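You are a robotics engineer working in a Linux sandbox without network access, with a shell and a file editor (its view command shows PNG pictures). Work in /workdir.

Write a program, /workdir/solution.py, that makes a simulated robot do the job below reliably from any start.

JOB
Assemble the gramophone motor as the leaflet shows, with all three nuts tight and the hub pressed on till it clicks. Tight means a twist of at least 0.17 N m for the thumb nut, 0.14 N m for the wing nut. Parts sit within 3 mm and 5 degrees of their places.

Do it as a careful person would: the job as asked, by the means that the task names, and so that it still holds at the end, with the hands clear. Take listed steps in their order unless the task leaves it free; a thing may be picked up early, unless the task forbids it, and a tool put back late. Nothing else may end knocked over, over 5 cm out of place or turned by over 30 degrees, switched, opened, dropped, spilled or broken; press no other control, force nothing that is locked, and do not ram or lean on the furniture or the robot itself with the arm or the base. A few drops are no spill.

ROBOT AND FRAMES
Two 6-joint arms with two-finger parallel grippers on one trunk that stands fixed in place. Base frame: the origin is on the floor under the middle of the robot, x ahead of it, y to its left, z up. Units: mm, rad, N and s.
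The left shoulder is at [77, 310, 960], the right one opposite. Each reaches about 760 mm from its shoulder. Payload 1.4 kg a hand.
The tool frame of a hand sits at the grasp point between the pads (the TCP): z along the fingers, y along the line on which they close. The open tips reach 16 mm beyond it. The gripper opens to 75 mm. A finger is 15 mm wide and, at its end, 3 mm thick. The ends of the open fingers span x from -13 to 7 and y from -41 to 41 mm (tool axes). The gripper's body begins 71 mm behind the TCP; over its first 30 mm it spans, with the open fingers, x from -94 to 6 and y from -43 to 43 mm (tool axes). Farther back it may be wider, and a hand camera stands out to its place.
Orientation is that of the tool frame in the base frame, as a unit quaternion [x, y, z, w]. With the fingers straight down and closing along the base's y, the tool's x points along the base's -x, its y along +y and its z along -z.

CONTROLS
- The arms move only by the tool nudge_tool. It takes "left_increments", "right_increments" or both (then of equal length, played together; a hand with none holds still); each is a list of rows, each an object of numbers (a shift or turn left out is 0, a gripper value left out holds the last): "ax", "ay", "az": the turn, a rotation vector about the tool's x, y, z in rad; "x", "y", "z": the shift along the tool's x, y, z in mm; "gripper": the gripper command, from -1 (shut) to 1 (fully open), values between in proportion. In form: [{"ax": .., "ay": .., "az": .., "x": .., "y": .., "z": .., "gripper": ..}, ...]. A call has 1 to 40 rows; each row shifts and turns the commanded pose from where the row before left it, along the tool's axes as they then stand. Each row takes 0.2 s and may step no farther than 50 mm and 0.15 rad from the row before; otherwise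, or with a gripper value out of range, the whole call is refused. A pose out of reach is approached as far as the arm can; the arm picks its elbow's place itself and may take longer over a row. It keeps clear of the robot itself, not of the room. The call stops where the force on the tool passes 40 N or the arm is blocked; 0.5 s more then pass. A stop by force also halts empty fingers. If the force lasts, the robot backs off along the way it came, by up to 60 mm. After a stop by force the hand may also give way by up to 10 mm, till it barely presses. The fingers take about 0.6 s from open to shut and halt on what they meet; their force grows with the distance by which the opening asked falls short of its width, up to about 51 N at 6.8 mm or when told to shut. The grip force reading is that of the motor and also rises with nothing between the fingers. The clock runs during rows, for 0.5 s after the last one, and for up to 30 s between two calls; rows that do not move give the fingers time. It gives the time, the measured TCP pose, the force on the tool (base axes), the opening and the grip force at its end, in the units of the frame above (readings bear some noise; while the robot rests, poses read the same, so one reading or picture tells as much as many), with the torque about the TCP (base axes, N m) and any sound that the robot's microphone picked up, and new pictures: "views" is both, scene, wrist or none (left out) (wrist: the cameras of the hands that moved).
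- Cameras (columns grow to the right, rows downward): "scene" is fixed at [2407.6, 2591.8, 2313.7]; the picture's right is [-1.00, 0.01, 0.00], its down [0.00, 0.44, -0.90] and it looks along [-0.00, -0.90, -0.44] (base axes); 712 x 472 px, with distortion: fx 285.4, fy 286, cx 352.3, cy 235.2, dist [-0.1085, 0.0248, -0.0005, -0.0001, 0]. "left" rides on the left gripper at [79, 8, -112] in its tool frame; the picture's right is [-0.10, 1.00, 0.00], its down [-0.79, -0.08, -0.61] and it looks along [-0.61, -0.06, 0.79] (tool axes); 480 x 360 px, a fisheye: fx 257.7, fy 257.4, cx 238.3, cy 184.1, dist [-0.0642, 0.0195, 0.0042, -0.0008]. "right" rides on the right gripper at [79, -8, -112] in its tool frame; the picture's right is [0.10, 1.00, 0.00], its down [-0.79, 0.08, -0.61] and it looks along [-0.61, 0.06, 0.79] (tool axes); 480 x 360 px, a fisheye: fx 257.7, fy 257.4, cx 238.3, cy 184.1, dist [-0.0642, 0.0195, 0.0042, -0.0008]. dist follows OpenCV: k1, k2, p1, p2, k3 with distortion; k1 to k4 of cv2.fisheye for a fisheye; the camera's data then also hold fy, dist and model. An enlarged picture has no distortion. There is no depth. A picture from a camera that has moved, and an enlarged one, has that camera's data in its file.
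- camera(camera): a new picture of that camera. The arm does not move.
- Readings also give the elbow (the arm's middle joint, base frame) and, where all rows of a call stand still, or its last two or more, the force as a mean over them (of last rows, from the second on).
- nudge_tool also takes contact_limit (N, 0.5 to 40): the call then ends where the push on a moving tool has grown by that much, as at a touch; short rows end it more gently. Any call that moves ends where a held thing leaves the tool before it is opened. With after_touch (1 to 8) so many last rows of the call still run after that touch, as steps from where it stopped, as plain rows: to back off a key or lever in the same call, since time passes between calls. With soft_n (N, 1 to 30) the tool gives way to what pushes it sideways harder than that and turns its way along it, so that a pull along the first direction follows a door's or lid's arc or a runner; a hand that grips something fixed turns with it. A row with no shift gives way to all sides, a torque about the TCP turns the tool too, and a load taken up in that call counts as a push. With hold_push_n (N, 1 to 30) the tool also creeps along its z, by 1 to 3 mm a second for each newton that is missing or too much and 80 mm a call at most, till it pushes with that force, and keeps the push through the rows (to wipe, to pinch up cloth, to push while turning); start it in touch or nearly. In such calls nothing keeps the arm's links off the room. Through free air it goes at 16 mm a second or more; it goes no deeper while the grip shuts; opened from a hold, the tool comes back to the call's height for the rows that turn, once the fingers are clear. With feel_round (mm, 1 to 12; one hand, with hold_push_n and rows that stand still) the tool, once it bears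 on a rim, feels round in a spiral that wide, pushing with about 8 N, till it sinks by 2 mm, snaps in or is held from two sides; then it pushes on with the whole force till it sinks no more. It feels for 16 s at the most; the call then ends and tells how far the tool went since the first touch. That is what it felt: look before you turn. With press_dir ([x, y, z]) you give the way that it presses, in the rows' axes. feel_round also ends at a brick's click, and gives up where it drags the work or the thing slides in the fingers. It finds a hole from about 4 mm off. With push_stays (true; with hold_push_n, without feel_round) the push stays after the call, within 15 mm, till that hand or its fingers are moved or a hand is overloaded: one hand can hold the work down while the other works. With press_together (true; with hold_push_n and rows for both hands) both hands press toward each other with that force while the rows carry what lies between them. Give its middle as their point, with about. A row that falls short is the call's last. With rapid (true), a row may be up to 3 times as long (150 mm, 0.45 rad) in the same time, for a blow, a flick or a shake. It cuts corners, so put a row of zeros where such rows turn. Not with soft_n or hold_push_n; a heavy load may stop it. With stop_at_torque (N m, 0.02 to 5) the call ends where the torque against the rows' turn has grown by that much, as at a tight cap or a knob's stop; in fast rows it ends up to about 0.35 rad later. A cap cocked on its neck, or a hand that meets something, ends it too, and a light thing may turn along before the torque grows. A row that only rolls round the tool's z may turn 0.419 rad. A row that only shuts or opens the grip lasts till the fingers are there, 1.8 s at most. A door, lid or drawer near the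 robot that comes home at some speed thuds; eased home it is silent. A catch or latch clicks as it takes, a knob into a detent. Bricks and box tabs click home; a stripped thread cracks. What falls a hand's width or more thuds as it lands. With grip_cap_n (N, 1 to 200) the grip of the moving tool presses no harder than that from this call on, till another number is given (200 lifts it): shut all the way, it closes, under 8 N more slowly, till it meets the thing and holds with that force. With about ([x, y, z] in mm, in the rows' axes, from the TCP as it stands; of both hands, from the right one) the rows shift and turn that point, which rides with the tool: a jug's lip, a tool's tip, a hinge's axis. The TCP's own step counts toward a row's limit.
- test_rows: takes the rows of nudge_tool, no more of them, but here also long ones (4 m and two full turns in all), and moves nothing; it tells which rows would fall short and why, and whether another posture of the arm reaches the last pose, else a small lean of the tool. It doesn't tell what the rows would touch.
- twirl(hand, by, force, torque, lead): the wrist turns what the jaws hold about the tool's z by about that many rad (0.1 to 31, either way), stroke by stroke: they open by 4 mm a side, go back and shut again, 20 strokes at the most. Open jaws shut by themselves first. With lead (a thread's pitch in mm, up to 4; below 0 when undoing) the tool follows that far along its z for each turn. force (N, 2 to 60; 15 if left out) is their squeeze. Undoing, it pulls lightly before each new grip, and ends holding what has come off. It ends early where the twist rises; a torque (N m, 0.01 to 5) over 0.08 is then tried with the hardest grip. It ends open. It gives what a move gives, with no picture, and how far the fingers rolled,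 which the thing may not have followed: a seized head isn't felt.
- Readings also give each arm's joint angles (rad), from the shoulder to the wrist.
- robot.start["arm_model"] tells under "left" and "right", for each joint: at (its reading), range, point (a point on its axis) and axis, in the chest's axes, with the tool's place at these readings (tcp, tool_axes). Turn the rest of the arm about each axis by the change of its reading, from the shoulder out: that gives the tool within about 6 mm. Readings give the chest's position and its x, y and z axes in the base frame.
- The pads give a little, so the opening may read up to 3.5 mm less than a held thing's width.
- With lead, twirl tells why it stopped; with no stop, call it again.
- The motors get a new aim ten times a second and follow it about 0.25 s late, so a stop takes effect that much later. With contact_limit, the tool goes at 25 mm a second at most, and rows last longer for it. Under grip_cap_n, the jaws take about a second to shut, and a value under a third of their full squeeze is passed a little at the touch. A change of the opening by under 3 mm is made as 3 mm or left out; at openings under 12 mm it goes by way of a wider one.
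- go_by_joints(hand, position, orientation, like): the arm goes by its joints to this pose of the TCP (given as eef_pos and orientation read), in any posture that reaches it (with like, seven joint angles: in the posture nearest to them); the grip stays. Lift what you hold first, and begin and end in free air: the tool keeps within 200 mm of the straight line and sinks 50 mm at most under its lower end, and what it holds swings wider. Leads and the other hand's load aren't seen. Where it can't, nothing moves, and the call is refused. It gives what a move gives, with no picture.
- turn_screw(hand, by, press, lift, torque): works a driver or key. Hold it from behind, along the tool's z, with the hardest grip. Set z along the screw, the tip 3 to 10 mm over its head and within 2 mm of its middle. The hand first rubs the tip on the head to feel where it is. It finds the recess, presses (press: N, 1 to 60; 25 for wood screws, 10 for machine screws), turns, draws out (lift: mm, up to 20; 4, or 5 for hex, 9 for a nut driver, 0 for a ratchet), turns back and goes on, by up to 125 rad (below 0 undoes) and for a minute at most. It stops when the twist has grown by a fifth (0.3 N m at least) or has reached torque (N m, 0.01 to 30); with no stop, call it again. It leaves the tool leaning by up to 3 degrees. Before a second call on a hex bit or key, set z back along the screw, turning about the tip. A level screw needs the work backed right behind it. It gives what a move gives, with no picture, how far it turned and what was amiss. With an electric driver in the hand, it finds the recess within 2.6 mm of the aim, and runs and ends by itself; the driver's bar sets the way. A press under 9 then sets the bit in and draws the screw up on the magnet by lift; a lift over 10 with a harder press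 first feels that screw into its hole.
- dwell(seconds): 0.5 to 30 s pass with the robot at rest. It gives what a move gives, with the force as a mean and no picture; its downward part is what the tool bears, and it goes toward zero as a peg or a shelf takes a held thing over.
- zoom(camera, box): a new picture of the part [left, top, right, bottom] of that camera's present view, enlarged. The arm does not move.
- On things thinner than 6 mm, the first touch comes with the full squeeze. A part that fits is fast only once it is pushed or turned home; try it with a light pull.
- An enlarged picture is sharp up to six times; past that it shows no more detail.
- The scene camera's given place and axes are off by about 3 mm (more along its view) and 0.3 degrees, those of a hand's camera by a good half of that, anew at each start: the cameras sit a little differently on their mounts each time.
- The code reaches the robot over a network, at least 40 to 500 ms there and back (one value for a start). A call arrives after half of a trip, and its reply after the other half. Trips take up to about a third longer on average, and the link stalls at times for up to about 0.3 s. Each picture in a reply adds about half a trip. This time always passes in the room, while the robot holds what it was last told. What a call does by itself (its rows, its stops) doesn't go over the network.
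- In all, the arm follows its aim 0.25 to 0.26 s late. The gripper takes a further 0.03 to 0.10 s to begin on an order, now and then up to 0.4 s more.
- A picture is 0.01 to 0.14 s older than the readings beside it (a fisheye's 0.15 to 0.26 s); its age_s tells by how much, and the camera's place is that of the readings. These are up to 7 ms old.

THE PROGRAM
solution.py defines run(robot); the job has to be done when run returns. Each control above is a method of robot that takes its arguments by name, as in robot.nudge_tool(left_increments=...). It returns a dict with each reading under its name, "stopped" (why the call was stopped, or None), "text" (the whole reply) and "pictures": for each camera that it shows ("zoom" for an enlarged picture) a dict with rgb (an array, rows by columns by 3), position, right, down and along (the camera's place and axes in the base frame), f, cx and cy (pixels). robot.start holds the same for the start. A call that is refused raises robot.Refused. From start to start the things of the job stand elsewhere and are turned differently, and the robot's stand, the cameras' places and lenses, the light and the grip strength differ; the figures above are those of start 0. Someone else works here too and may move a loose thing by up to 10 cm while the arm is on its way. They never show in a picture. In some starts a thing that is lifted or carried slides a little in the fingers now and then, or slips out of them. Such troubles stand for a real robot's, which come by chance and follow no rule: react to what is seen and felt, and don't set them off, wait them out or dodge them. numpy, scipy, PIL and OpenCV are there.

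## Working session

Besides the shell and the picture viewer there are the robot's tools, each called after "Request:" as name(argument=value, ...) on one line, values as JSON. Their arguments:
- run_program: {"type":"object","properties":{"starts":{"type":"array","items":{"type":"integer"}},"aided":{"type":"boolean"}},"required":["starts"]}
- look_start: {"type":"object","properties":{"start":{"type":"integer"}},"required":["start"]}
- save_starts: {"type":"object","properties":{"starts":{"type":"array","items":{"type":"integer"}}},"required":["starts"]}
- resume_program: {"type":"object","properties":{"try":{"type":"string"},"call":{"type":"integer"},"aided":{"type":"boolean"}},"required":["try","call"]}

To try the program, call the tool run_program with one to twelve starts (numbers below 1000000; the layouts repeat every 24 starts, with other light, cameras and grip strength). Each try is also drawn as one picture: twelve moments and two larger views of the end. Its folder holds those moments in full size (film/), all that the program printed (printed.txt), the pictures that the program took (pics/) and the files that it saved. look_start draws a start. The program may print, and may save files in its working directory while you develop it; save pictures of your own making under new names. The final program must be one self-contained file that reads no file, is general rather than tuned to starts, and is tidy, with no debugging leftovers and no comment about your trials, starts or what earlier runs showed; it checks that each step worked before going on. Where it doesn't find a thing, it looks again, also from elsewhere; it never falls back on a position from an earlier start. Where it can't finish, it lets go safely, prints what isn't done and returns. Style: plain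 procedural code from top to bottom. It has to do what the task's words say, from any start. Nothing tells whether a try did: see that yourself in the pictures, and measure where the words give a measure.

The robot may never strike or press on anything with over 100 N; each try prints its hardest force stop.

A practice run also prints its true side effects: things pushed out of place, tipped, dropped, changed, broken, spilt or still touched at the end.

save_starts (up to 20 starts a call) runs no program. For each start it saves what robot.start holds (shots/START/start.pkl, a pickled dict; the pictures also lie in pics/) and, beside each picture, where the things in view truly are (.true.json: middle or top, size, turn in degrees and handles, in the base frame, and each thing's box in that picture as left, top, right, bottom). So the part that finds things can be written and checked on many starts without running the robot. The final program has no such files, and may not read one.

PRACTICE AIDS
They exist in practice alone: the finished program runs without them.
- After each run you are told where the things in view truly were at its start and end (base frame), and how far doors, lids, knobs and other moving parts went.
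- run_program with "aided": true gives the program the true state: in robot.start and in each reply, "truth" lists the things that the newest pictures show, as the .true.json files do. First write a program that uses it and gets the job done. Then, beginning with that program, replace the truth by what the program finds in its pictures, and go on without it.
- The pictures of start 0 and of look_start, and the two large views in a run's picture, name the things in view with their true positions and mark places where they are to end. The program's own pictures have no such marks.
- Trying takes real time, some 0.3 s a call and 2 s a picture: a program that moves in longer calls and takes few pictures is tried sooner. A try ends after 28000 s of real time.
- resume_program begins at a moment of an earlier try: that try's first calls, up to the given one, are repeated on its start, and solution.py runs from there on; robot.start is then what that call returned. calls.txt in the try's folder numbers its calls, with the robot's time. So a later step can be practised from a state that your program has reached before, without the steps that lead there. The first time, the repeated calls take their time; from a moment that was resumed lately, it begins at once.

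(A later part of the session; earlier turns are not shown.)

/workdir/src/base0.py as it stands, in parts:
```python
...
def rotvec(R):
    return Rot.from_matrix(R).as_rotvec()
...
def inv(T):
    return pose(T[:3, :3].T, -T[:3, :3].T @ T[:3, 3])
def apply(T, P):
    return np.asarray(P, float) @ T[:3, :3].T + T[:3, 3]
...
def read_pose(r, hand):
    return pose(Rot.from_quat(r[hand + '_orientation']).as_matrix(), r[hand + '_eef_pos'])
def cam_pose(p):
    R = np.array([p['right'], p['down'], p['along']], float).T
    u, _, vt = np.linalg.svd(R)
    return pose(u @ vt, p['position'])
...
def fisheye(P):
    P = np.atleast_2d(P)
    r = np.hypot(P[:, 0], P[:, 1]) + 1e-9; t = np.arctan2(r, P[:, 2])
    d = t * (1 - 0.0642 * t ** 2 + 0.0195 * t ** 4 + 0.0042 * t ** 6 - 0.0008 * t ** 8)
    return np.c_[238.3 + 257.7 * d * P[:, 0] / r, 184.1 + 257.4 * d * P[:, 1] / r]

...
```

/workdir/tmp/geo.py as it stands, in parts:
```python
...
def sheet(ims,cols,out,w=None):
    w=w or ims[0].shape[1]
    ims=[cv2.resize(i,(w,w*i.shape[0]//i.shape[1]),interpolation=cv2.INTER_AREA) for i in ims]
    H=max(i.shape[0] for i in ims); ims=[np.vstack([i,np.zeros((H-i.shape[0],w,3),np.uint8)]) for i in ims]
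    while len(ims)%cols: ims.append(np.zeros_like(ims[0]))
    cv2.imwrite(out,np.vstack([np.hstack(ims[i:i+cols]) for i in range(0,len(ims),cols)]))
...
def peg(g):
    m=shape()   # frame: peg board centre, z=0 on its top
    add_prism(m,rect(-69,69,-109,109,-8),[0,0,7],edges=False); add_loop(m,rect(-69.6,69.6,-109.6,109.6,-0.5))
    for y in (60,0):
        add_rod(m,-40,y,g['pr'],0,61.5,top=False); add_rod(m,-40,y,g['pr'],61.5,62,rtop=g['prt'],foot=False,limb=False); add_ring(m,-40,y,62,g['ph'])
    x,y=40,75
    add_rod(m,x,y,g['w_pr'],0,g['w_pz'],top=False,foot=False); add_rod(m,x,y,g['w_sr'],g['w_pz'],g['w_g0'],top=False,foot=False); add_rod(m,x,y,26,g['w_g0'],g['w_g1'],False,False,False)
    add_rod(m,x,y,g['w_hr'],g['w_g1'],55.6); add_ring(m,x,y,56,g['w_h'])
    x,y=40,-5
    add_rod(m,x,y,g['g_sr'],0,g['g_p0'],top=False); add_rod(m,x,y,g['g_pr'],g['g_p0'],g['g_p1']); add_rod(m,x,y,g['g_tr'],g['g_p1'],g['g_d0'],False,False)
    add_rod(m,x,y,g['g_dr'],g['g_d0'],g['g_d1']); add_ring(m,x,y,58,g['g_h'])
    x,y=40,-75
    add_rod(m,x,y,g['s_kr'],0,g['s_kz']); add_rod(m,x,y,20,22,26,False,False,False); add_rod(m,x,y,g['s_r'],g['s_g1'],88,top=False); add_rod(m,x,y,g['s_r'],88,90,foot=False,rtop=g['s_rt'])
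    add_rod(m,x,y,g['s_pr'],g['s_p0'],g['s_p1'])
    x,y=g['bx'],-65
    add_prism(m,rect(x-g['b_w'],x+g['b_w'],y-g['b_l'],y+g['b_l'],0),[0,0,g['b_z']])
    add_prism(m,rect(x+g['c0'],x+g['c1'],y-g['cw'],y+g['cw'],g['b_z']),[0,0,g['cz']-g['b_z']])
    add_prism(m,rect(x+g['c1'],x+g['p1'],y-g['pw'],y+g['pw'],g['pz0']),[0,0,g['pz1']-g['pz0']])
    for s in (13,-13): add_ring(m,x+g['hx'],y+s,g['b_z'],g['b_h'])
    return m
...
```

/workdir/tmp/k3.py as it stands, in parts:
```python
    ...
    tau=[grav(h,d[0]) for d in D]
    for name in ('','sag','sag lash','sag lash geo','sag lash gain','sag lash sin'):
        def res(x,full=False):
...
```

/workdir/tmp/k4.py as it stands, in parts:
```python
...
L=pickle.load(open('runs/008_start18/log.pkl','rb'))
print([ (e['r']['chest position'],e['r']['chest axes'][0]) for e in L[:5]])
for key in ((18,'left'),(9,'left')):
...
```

View /workdir/tmp/a.png

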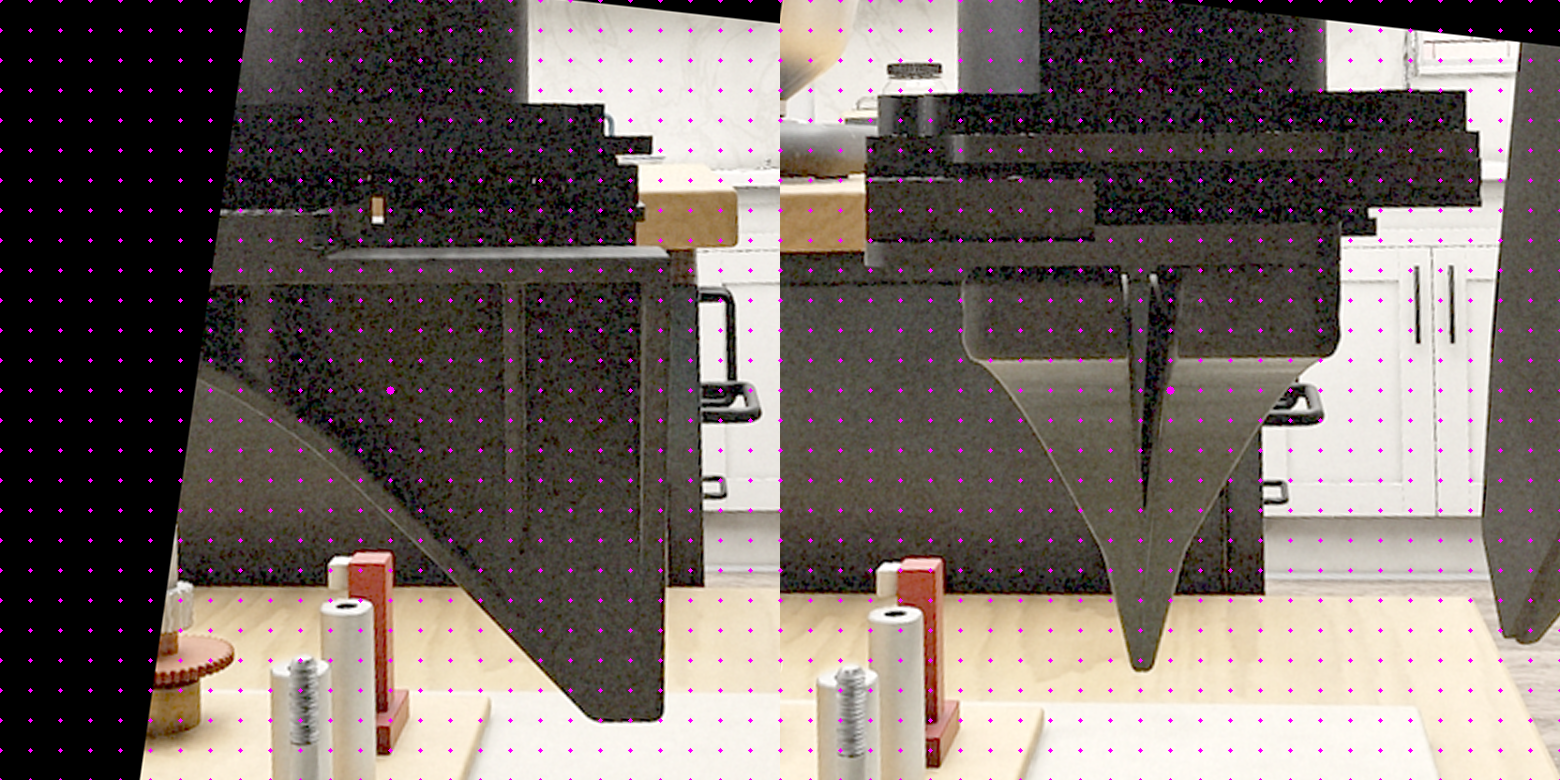

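```bash
cd /workdir; cat > tmp/f2.py <<'EOF'
exec(open('/workdir/tmp/geo.py').read())
import glob
def undist(p,f=600,c=(240,240),n=480):
    u,v=np.meshgrid(np.arange(n),np.arange(n)); P=np.stack([(u-c[0])/f,(v-c[1])/f,np.ones_like(u)],-1).reshape(1,-1,3)
    K=np.array([[p['f'],0,p['cx']],[0,p['fy'],p['cy']],[0,0,1]])
    uv=cv2.fisheye.projectPoints(P,np.zeros(3),np.zeros(3),K,np.array(p['dist'][:4],float))[0].reshape(n,n,2).astype(np.float32)
    return dict(p,rgb=cv2.remap(p['rgb'],uv,None,cv2.INTER_CUBIC),f=f,cx=c[0],cy=c[1])
if __name__=='__main__':
  ims=[]
  for s in range(8):
    r=pickle.load(open(f'shots/{s}/start.pkl','rb'))
    for h in ('left','right'):
        p=r['pictures'][h]; C=inv(read_pose(r,h))@cam_pose(p)
        q=undist(p); im=(255*(q['rgb'][:,:,::-1]/255.)**0.6).astype(np.uint8).copy()
        tips=np.array([(x,y,z) for y in (-37.5,37.5) for x,z in ((6,16),(-6.5,16),(-32,-12),(6,-12))])
        Q=apply(inv(C),tips); uv=600*Q[:,:2]/Q[:,2:]+240
        for a in uv: cv2.circle(im,tuple(np.round(a).astype(int)),2,(0,0,255),-1)
        print(s,h,C[:3,3].round(1),np.degrees(rotvec(C[:3,:3])).round(2),round(p['f'],1),round(p['cx'],1),round(p['cy'],1))
        if h=='left': ims.append(im[120:400][::-1,::-1])
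  sheet(ims,3,'tmp/a.png')
EOF
python3 tmp/f2.py
```

```text
0 left [  79.1    7.2 -113.5] [-28.52 -31.34  91.84] 257.7 238.3 184.1
0 right [  78.4   -6.4 -111.1] [-30.55 -27.64  81.12] 257.7 238.3 184.1
1 left [  79.1    7.7 -114. ] [-28.41 -31.34  91.85] 257.7 238.3 184.1
1 right [  78.5   -6.5 -111.2] [-30.56 -27.69  81.06] 257.7 238.3 184.1
2 left [  79.4    6.9 -113.7] [-28.56 -31.3   91.77] 257.7 238.3 184.1
2 right [  78.6   -6.3 -111. ] [-30.59 -27.78  81.12] 257.7 238.3 184.1
3 left [  78.9    7.4 -113.4] [-28.51 -31.46  91.79] 257.7 238.3 184.1
3 right [  78.7   -6.6 -111.2] [-30.62 -27.73  81.07] 257.7 238.3 184.1
4 left [  79.2    7.6 -114. ] [-28.42 -31.34  91.79] 257.7 238.3 184.1
4 right [  78.4   -6.2 -111.2] [-30.42 -27.78  81.12] 257.7 238.3 184.1
5 left [  79.1    7.  -114.1] [-28.42 -31.19  91.82] 257.7 238.3 184.1
5 right [  78.5   -6.4 -111.2] [-30.46 -27.7   81.1 ] 257.7 238.3 184.1
6 left [  79.3    7.2 -113.7] [-28.42 -31.34  91.69] 257.7 238.3 184.1
6 right [  78.5   -5.9 -111.2] [-30.47 -27.7   81.15] 257.7 238.3 184.1
7 left [  79.     7.5 -113.5] [-28.57 -31.29  91.72] 257.7 238.3 184.1
7 right [  78.6   -6.4 -111.1] [-30.66 -27.67  81.  ] 257.7 238.3 184.1
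```

View /workdir/tmp/a.png

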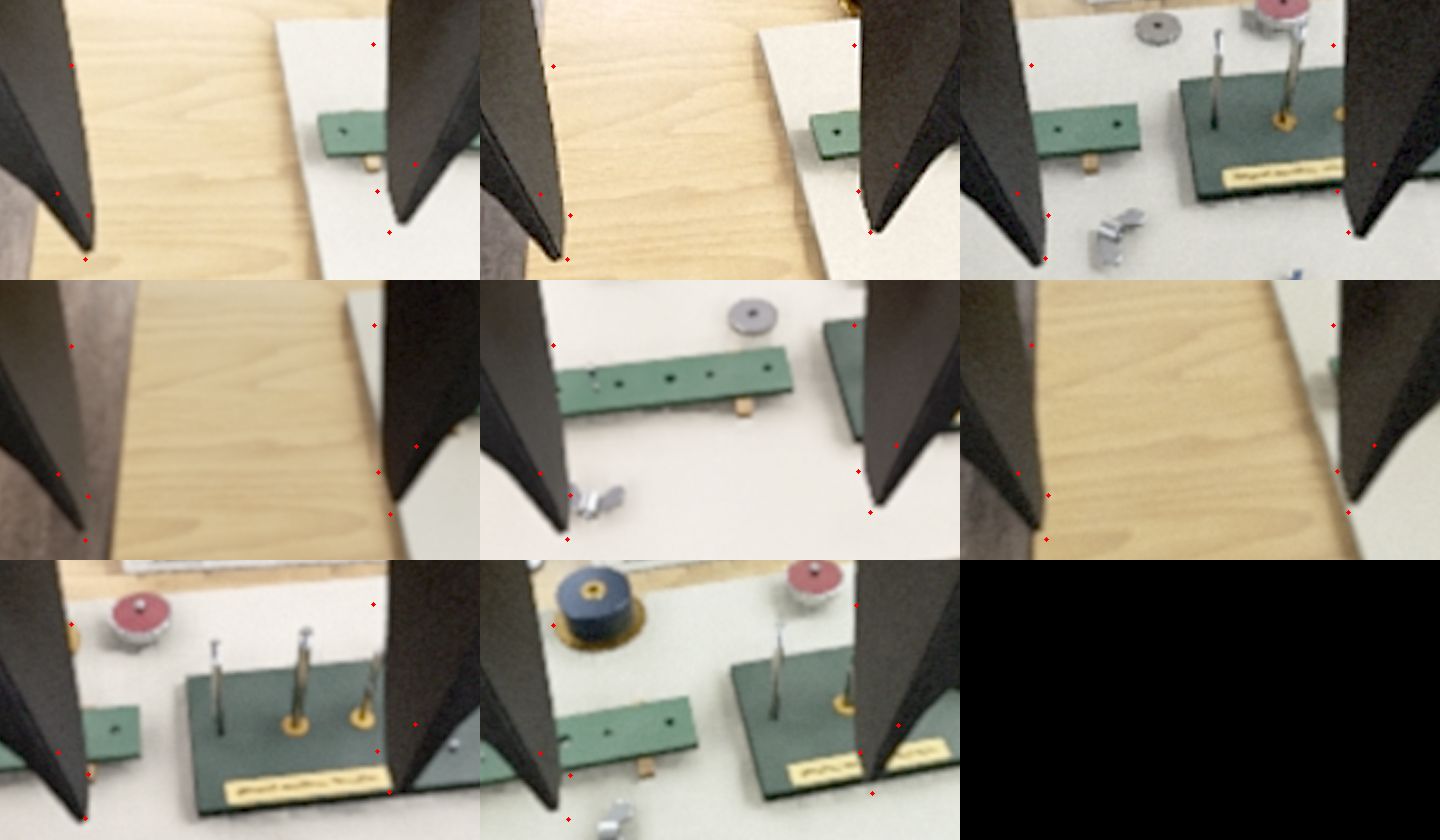

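```bash
cd /workdir
sed -n 1,22p tmp/k2.py; sed -i "s/for name in ('','sag','sag lash','sag lash geo','sag lash gain','sag lash sin')/for name in ('','sag','sag lash')/" tmp/k3.py; timeout 500 python3 tmp/k3.py 2>&1 | cut -c1-420
```

```text
exec(open('/workdir/tmp/geo.py').read())
out=pickle.load(open('tmp/kin.pkl','rb'))
np.set_printoptions(precision=2,suppress=True,linewidth=200)
def grav(h,q):
    # gravity torque per joint (N m), rough link masses
    def U(q):
        T=fk(h,q); a,b=q[1],q[1]+q[2]-0.2401
        ze=264*np.cos(a); zw=ze+252*np.cos(b)
        return 9.81e-3*(1.2*ze/2+0.9*(ze+zw)/2+0.4*zw+0.4*apply(T,WRIST)[2]+0.8*apply(T,[-40,0,-100])[2])
    return np.array([-(U(q+1e-4*np.eye(6)[j])-U(q-1e-4*np.eye(6)[j]))/2e-4 for j in range(6)])
for key,(C,D) in out.items():
    h=key[1]; D=[d for d in D if d[2]>0.42]
    tau=[grav(h,d[0]) for d in D]
    prev=[D[max(i-1,0)][0] for i in range(len(D))]
    for name in ('none','off','off+mount','off+mount+sag','off+mount+sag+base','off+mount+sag+base+lash','off+mount+sag+base+gain'):
        def res(x,full=False):
            r=[]
            for (q,Tc,sc,_),t,qp in zip(D,tau,prev):
                qq=q.copy(); 
                if 'off' in name: qq+=x[:6]*0.01
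                if 'sag' in name: qq+=x[12:18]*0.01*t
                if 'lash' in name: qq+=x[24:30]*0.01*np.sign(q-qp)
(18, 'left')  med [0.75 0.61 1.07 0.16 0.14 0.31] outl [(1, np.float64(2.7)), (3, np.float64(3.3)), (4, np.float64(6.9)), (5, np.float64(2.3)), (13, np.float64(7.8)), (19, np.float64(2.9))]
(18, 'left') sag med [0.77 0.69 0.99 0.2  0.12 0.2 ] outl [(1, np.float64(2.8)), (3, np.float64(3.2)), (4, np.float64(6.6)), (5, np.float64(2.4)), (13, np.float64(7.4)), (19, np.float64(3.2))]
(18, 'left') sag lash med [0.6  0.51 1.21 0.17 0.13 0.27] outl [(1, np.float64(2.6)), (4, np.float64(6.3)), (13, np.float64(6.4)), (19, np.float64(4.0)), (21, np.float64(2.1))]
    off deg [-0.21  0.13 -0.34 -1.86 -1.08 -3.03] mount [ 0.58  1.96 -2.66 -1.35 -1.81 -0.31] sag [ 0.    0.08  0.56 -0.4  -2.14  3.9 ] base [-4.09 -0.68 -1.58  0.41 -1.08  0.21] lash [-0.22 -0.01 -0.13 -0.2  -0.09 -0.34]
(18, 'right')  med [0.46 0.81 0.9  0.14 0.1  0.27] outl [(2, np.float64(2.6)), (9, np.float64(2.2)), (13, np.float64(2.4)), (16, np.float64(2.9)), (17, np.float64(3.7))]
(18, 'right') sag med [0.5  0.73 0.69 0.14 0.12 0.24] outl [(2, np.float64(2.1)), (13, np.float64(2.9)), (16, np.float64(2.7)), (17, np.float64(3.7))]
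(18, 'right') sag lash med [0.72 0.42 0.7  0.13 0.11 0.13] outl [(2, np.float64(2.1)), (13, np.float64(2.2)), (16, np.float64(2.4)), (17, np.float64(3.2))]
    off deg [ 0.04  0.74  0.97 -1.12 -0.49  4.95] mount [-0.23 -1.   -1.7  -0.74  0.28  1.76] sag [ 0.    0.05 -0.34  0.95  2.78  0.4 ] base [-6.28 -4.38 -3.04 -0.11 -1.57  0.04] lash [-0.18  0.01  0.02 -0.07 -0.04  0.04]
(9, 'left')  med [1.14 0.93 0.9  0.27 0.19 0.25] outl [(1, np.float64(2.5)), (4, np.float64(7.1)), (9, np.float64(2.2)), (11, np.float64(2.1)), (16, np.float64(7.3)), (18, np.float64(2.4))]
(9, 'left') sag med [1.17 0.49 0.76 0.25 0.18 0.23] outl [(1, np.float64(2.5)), (4, np.float64(7.6)), (5, np.float64(2.4)), (9, np.float64(2.1)), (16, np.float64(7.1)), (18, np.float64(2.2))]
(9, 'left') sag lash med [0.83 0.51 0.9  0.29 0.2  0.22] outl [(1, np.float64(2.4)), (4, np.float64(8.0)), (9, np.float64(2.2)), (12, np.float64(2.8)), (16, np.float64(7.0))]
    off deg [-0.34  2.02 -0.69 -1.32 -1.36  0.14] mount [ 1.24 -1.6  -1.63 -2.   -0.64 -1.21] sag [ 0.    0.03  0.96 -0.72  1.76  1.32] base [ 1.23  1.35 10.74  0.01 -1.88  0.34] lash [-0.2  -0.06 -0.06  0.02  0.03 -0.21]
(9, 'right')  med [0.89 0.76 0.76 0.11 0.16 0.28] outl [(13, np.float64(2.3))]
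(9, 'right') sag med [0.57 0.48 0.59 0.12 0.13 0.24] outl []
(9, 'right') sag lash med [0.63 0.37 0.62 0.1  0.14 0.25] outl []
    off deg [ 0.37  0.92  0.66  1.5   2.55 -1.45] mount [-1.75 -2.   -1.5  -1.22  1.07  0.79] sag [-0.    0.1   0.19  2.29  4.96  1.26] base [10.25  4.49  1.8   0.41 -2.16  0.37] lash [-0.1   0.06  0.12  0.15 -0.03 -0.04]
```

```bash
cd /workdir; cat > tmp/l1.py <<'EOF'
exec(open('/workdir/tmp/geo.py').read())
import json
ims=[];seen=set()
for s in range(40):
    r=pickle.load(open(f'shots/{s}/start.pkl','rb')); p=r['pictures']['scene']
    if p['position'][0]>500 or s%24 in seen: continue
    seen.add(s%24)
    th=json.load(open(f'shots/{s}/pics/000_scene.true.json'))['things']
    b=[t for t in th if t['name']=='peg board']
    if not b: continue
    Y0=b[0]['centre'][1]+260
    X,Y=np.meshgrid(np.arange(1000,220,-2.5),np.arange(620,-620,-2.5),indexing='ij')
    P=np.c_[X.ravel(),Y.ravel()+Y0,np.full(X.size,742.)]; Q=apply(inv(cam_pose(p)),P)
    uv=cv2.projectPoints(Q,np.zeros(3),np.zeros(3),np.array([[p['f'],0,p['cx']],[0,p.get('fy',p['f']),p['cy']],[0,0,1]]),np.array(p['dist'],float))[0].reshape(*X.shape,2).astype(np.float32)
    im=cv2.remap(p['rgb'],uv,None,cv2.INTER_LINEAR)[:,:,::-1].copy(); cv2.putText(im,f'{s} Y0={Y0}',(3,14),0,0.5,(255,0,255),1)
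    for y in range(-600,601,100):
        for x in range(300,1000,100): cv2.circle(im,(int((620-y)/2.5),int((1000-x)/2.5)),1 if y else 2,(255,0,255),-1)
    ims.append(im)
print(len(ims)); sheet(ims[:12],3,'tmp/a.png')
EOF
python3 tmp/l1.py
```

```text
4
```

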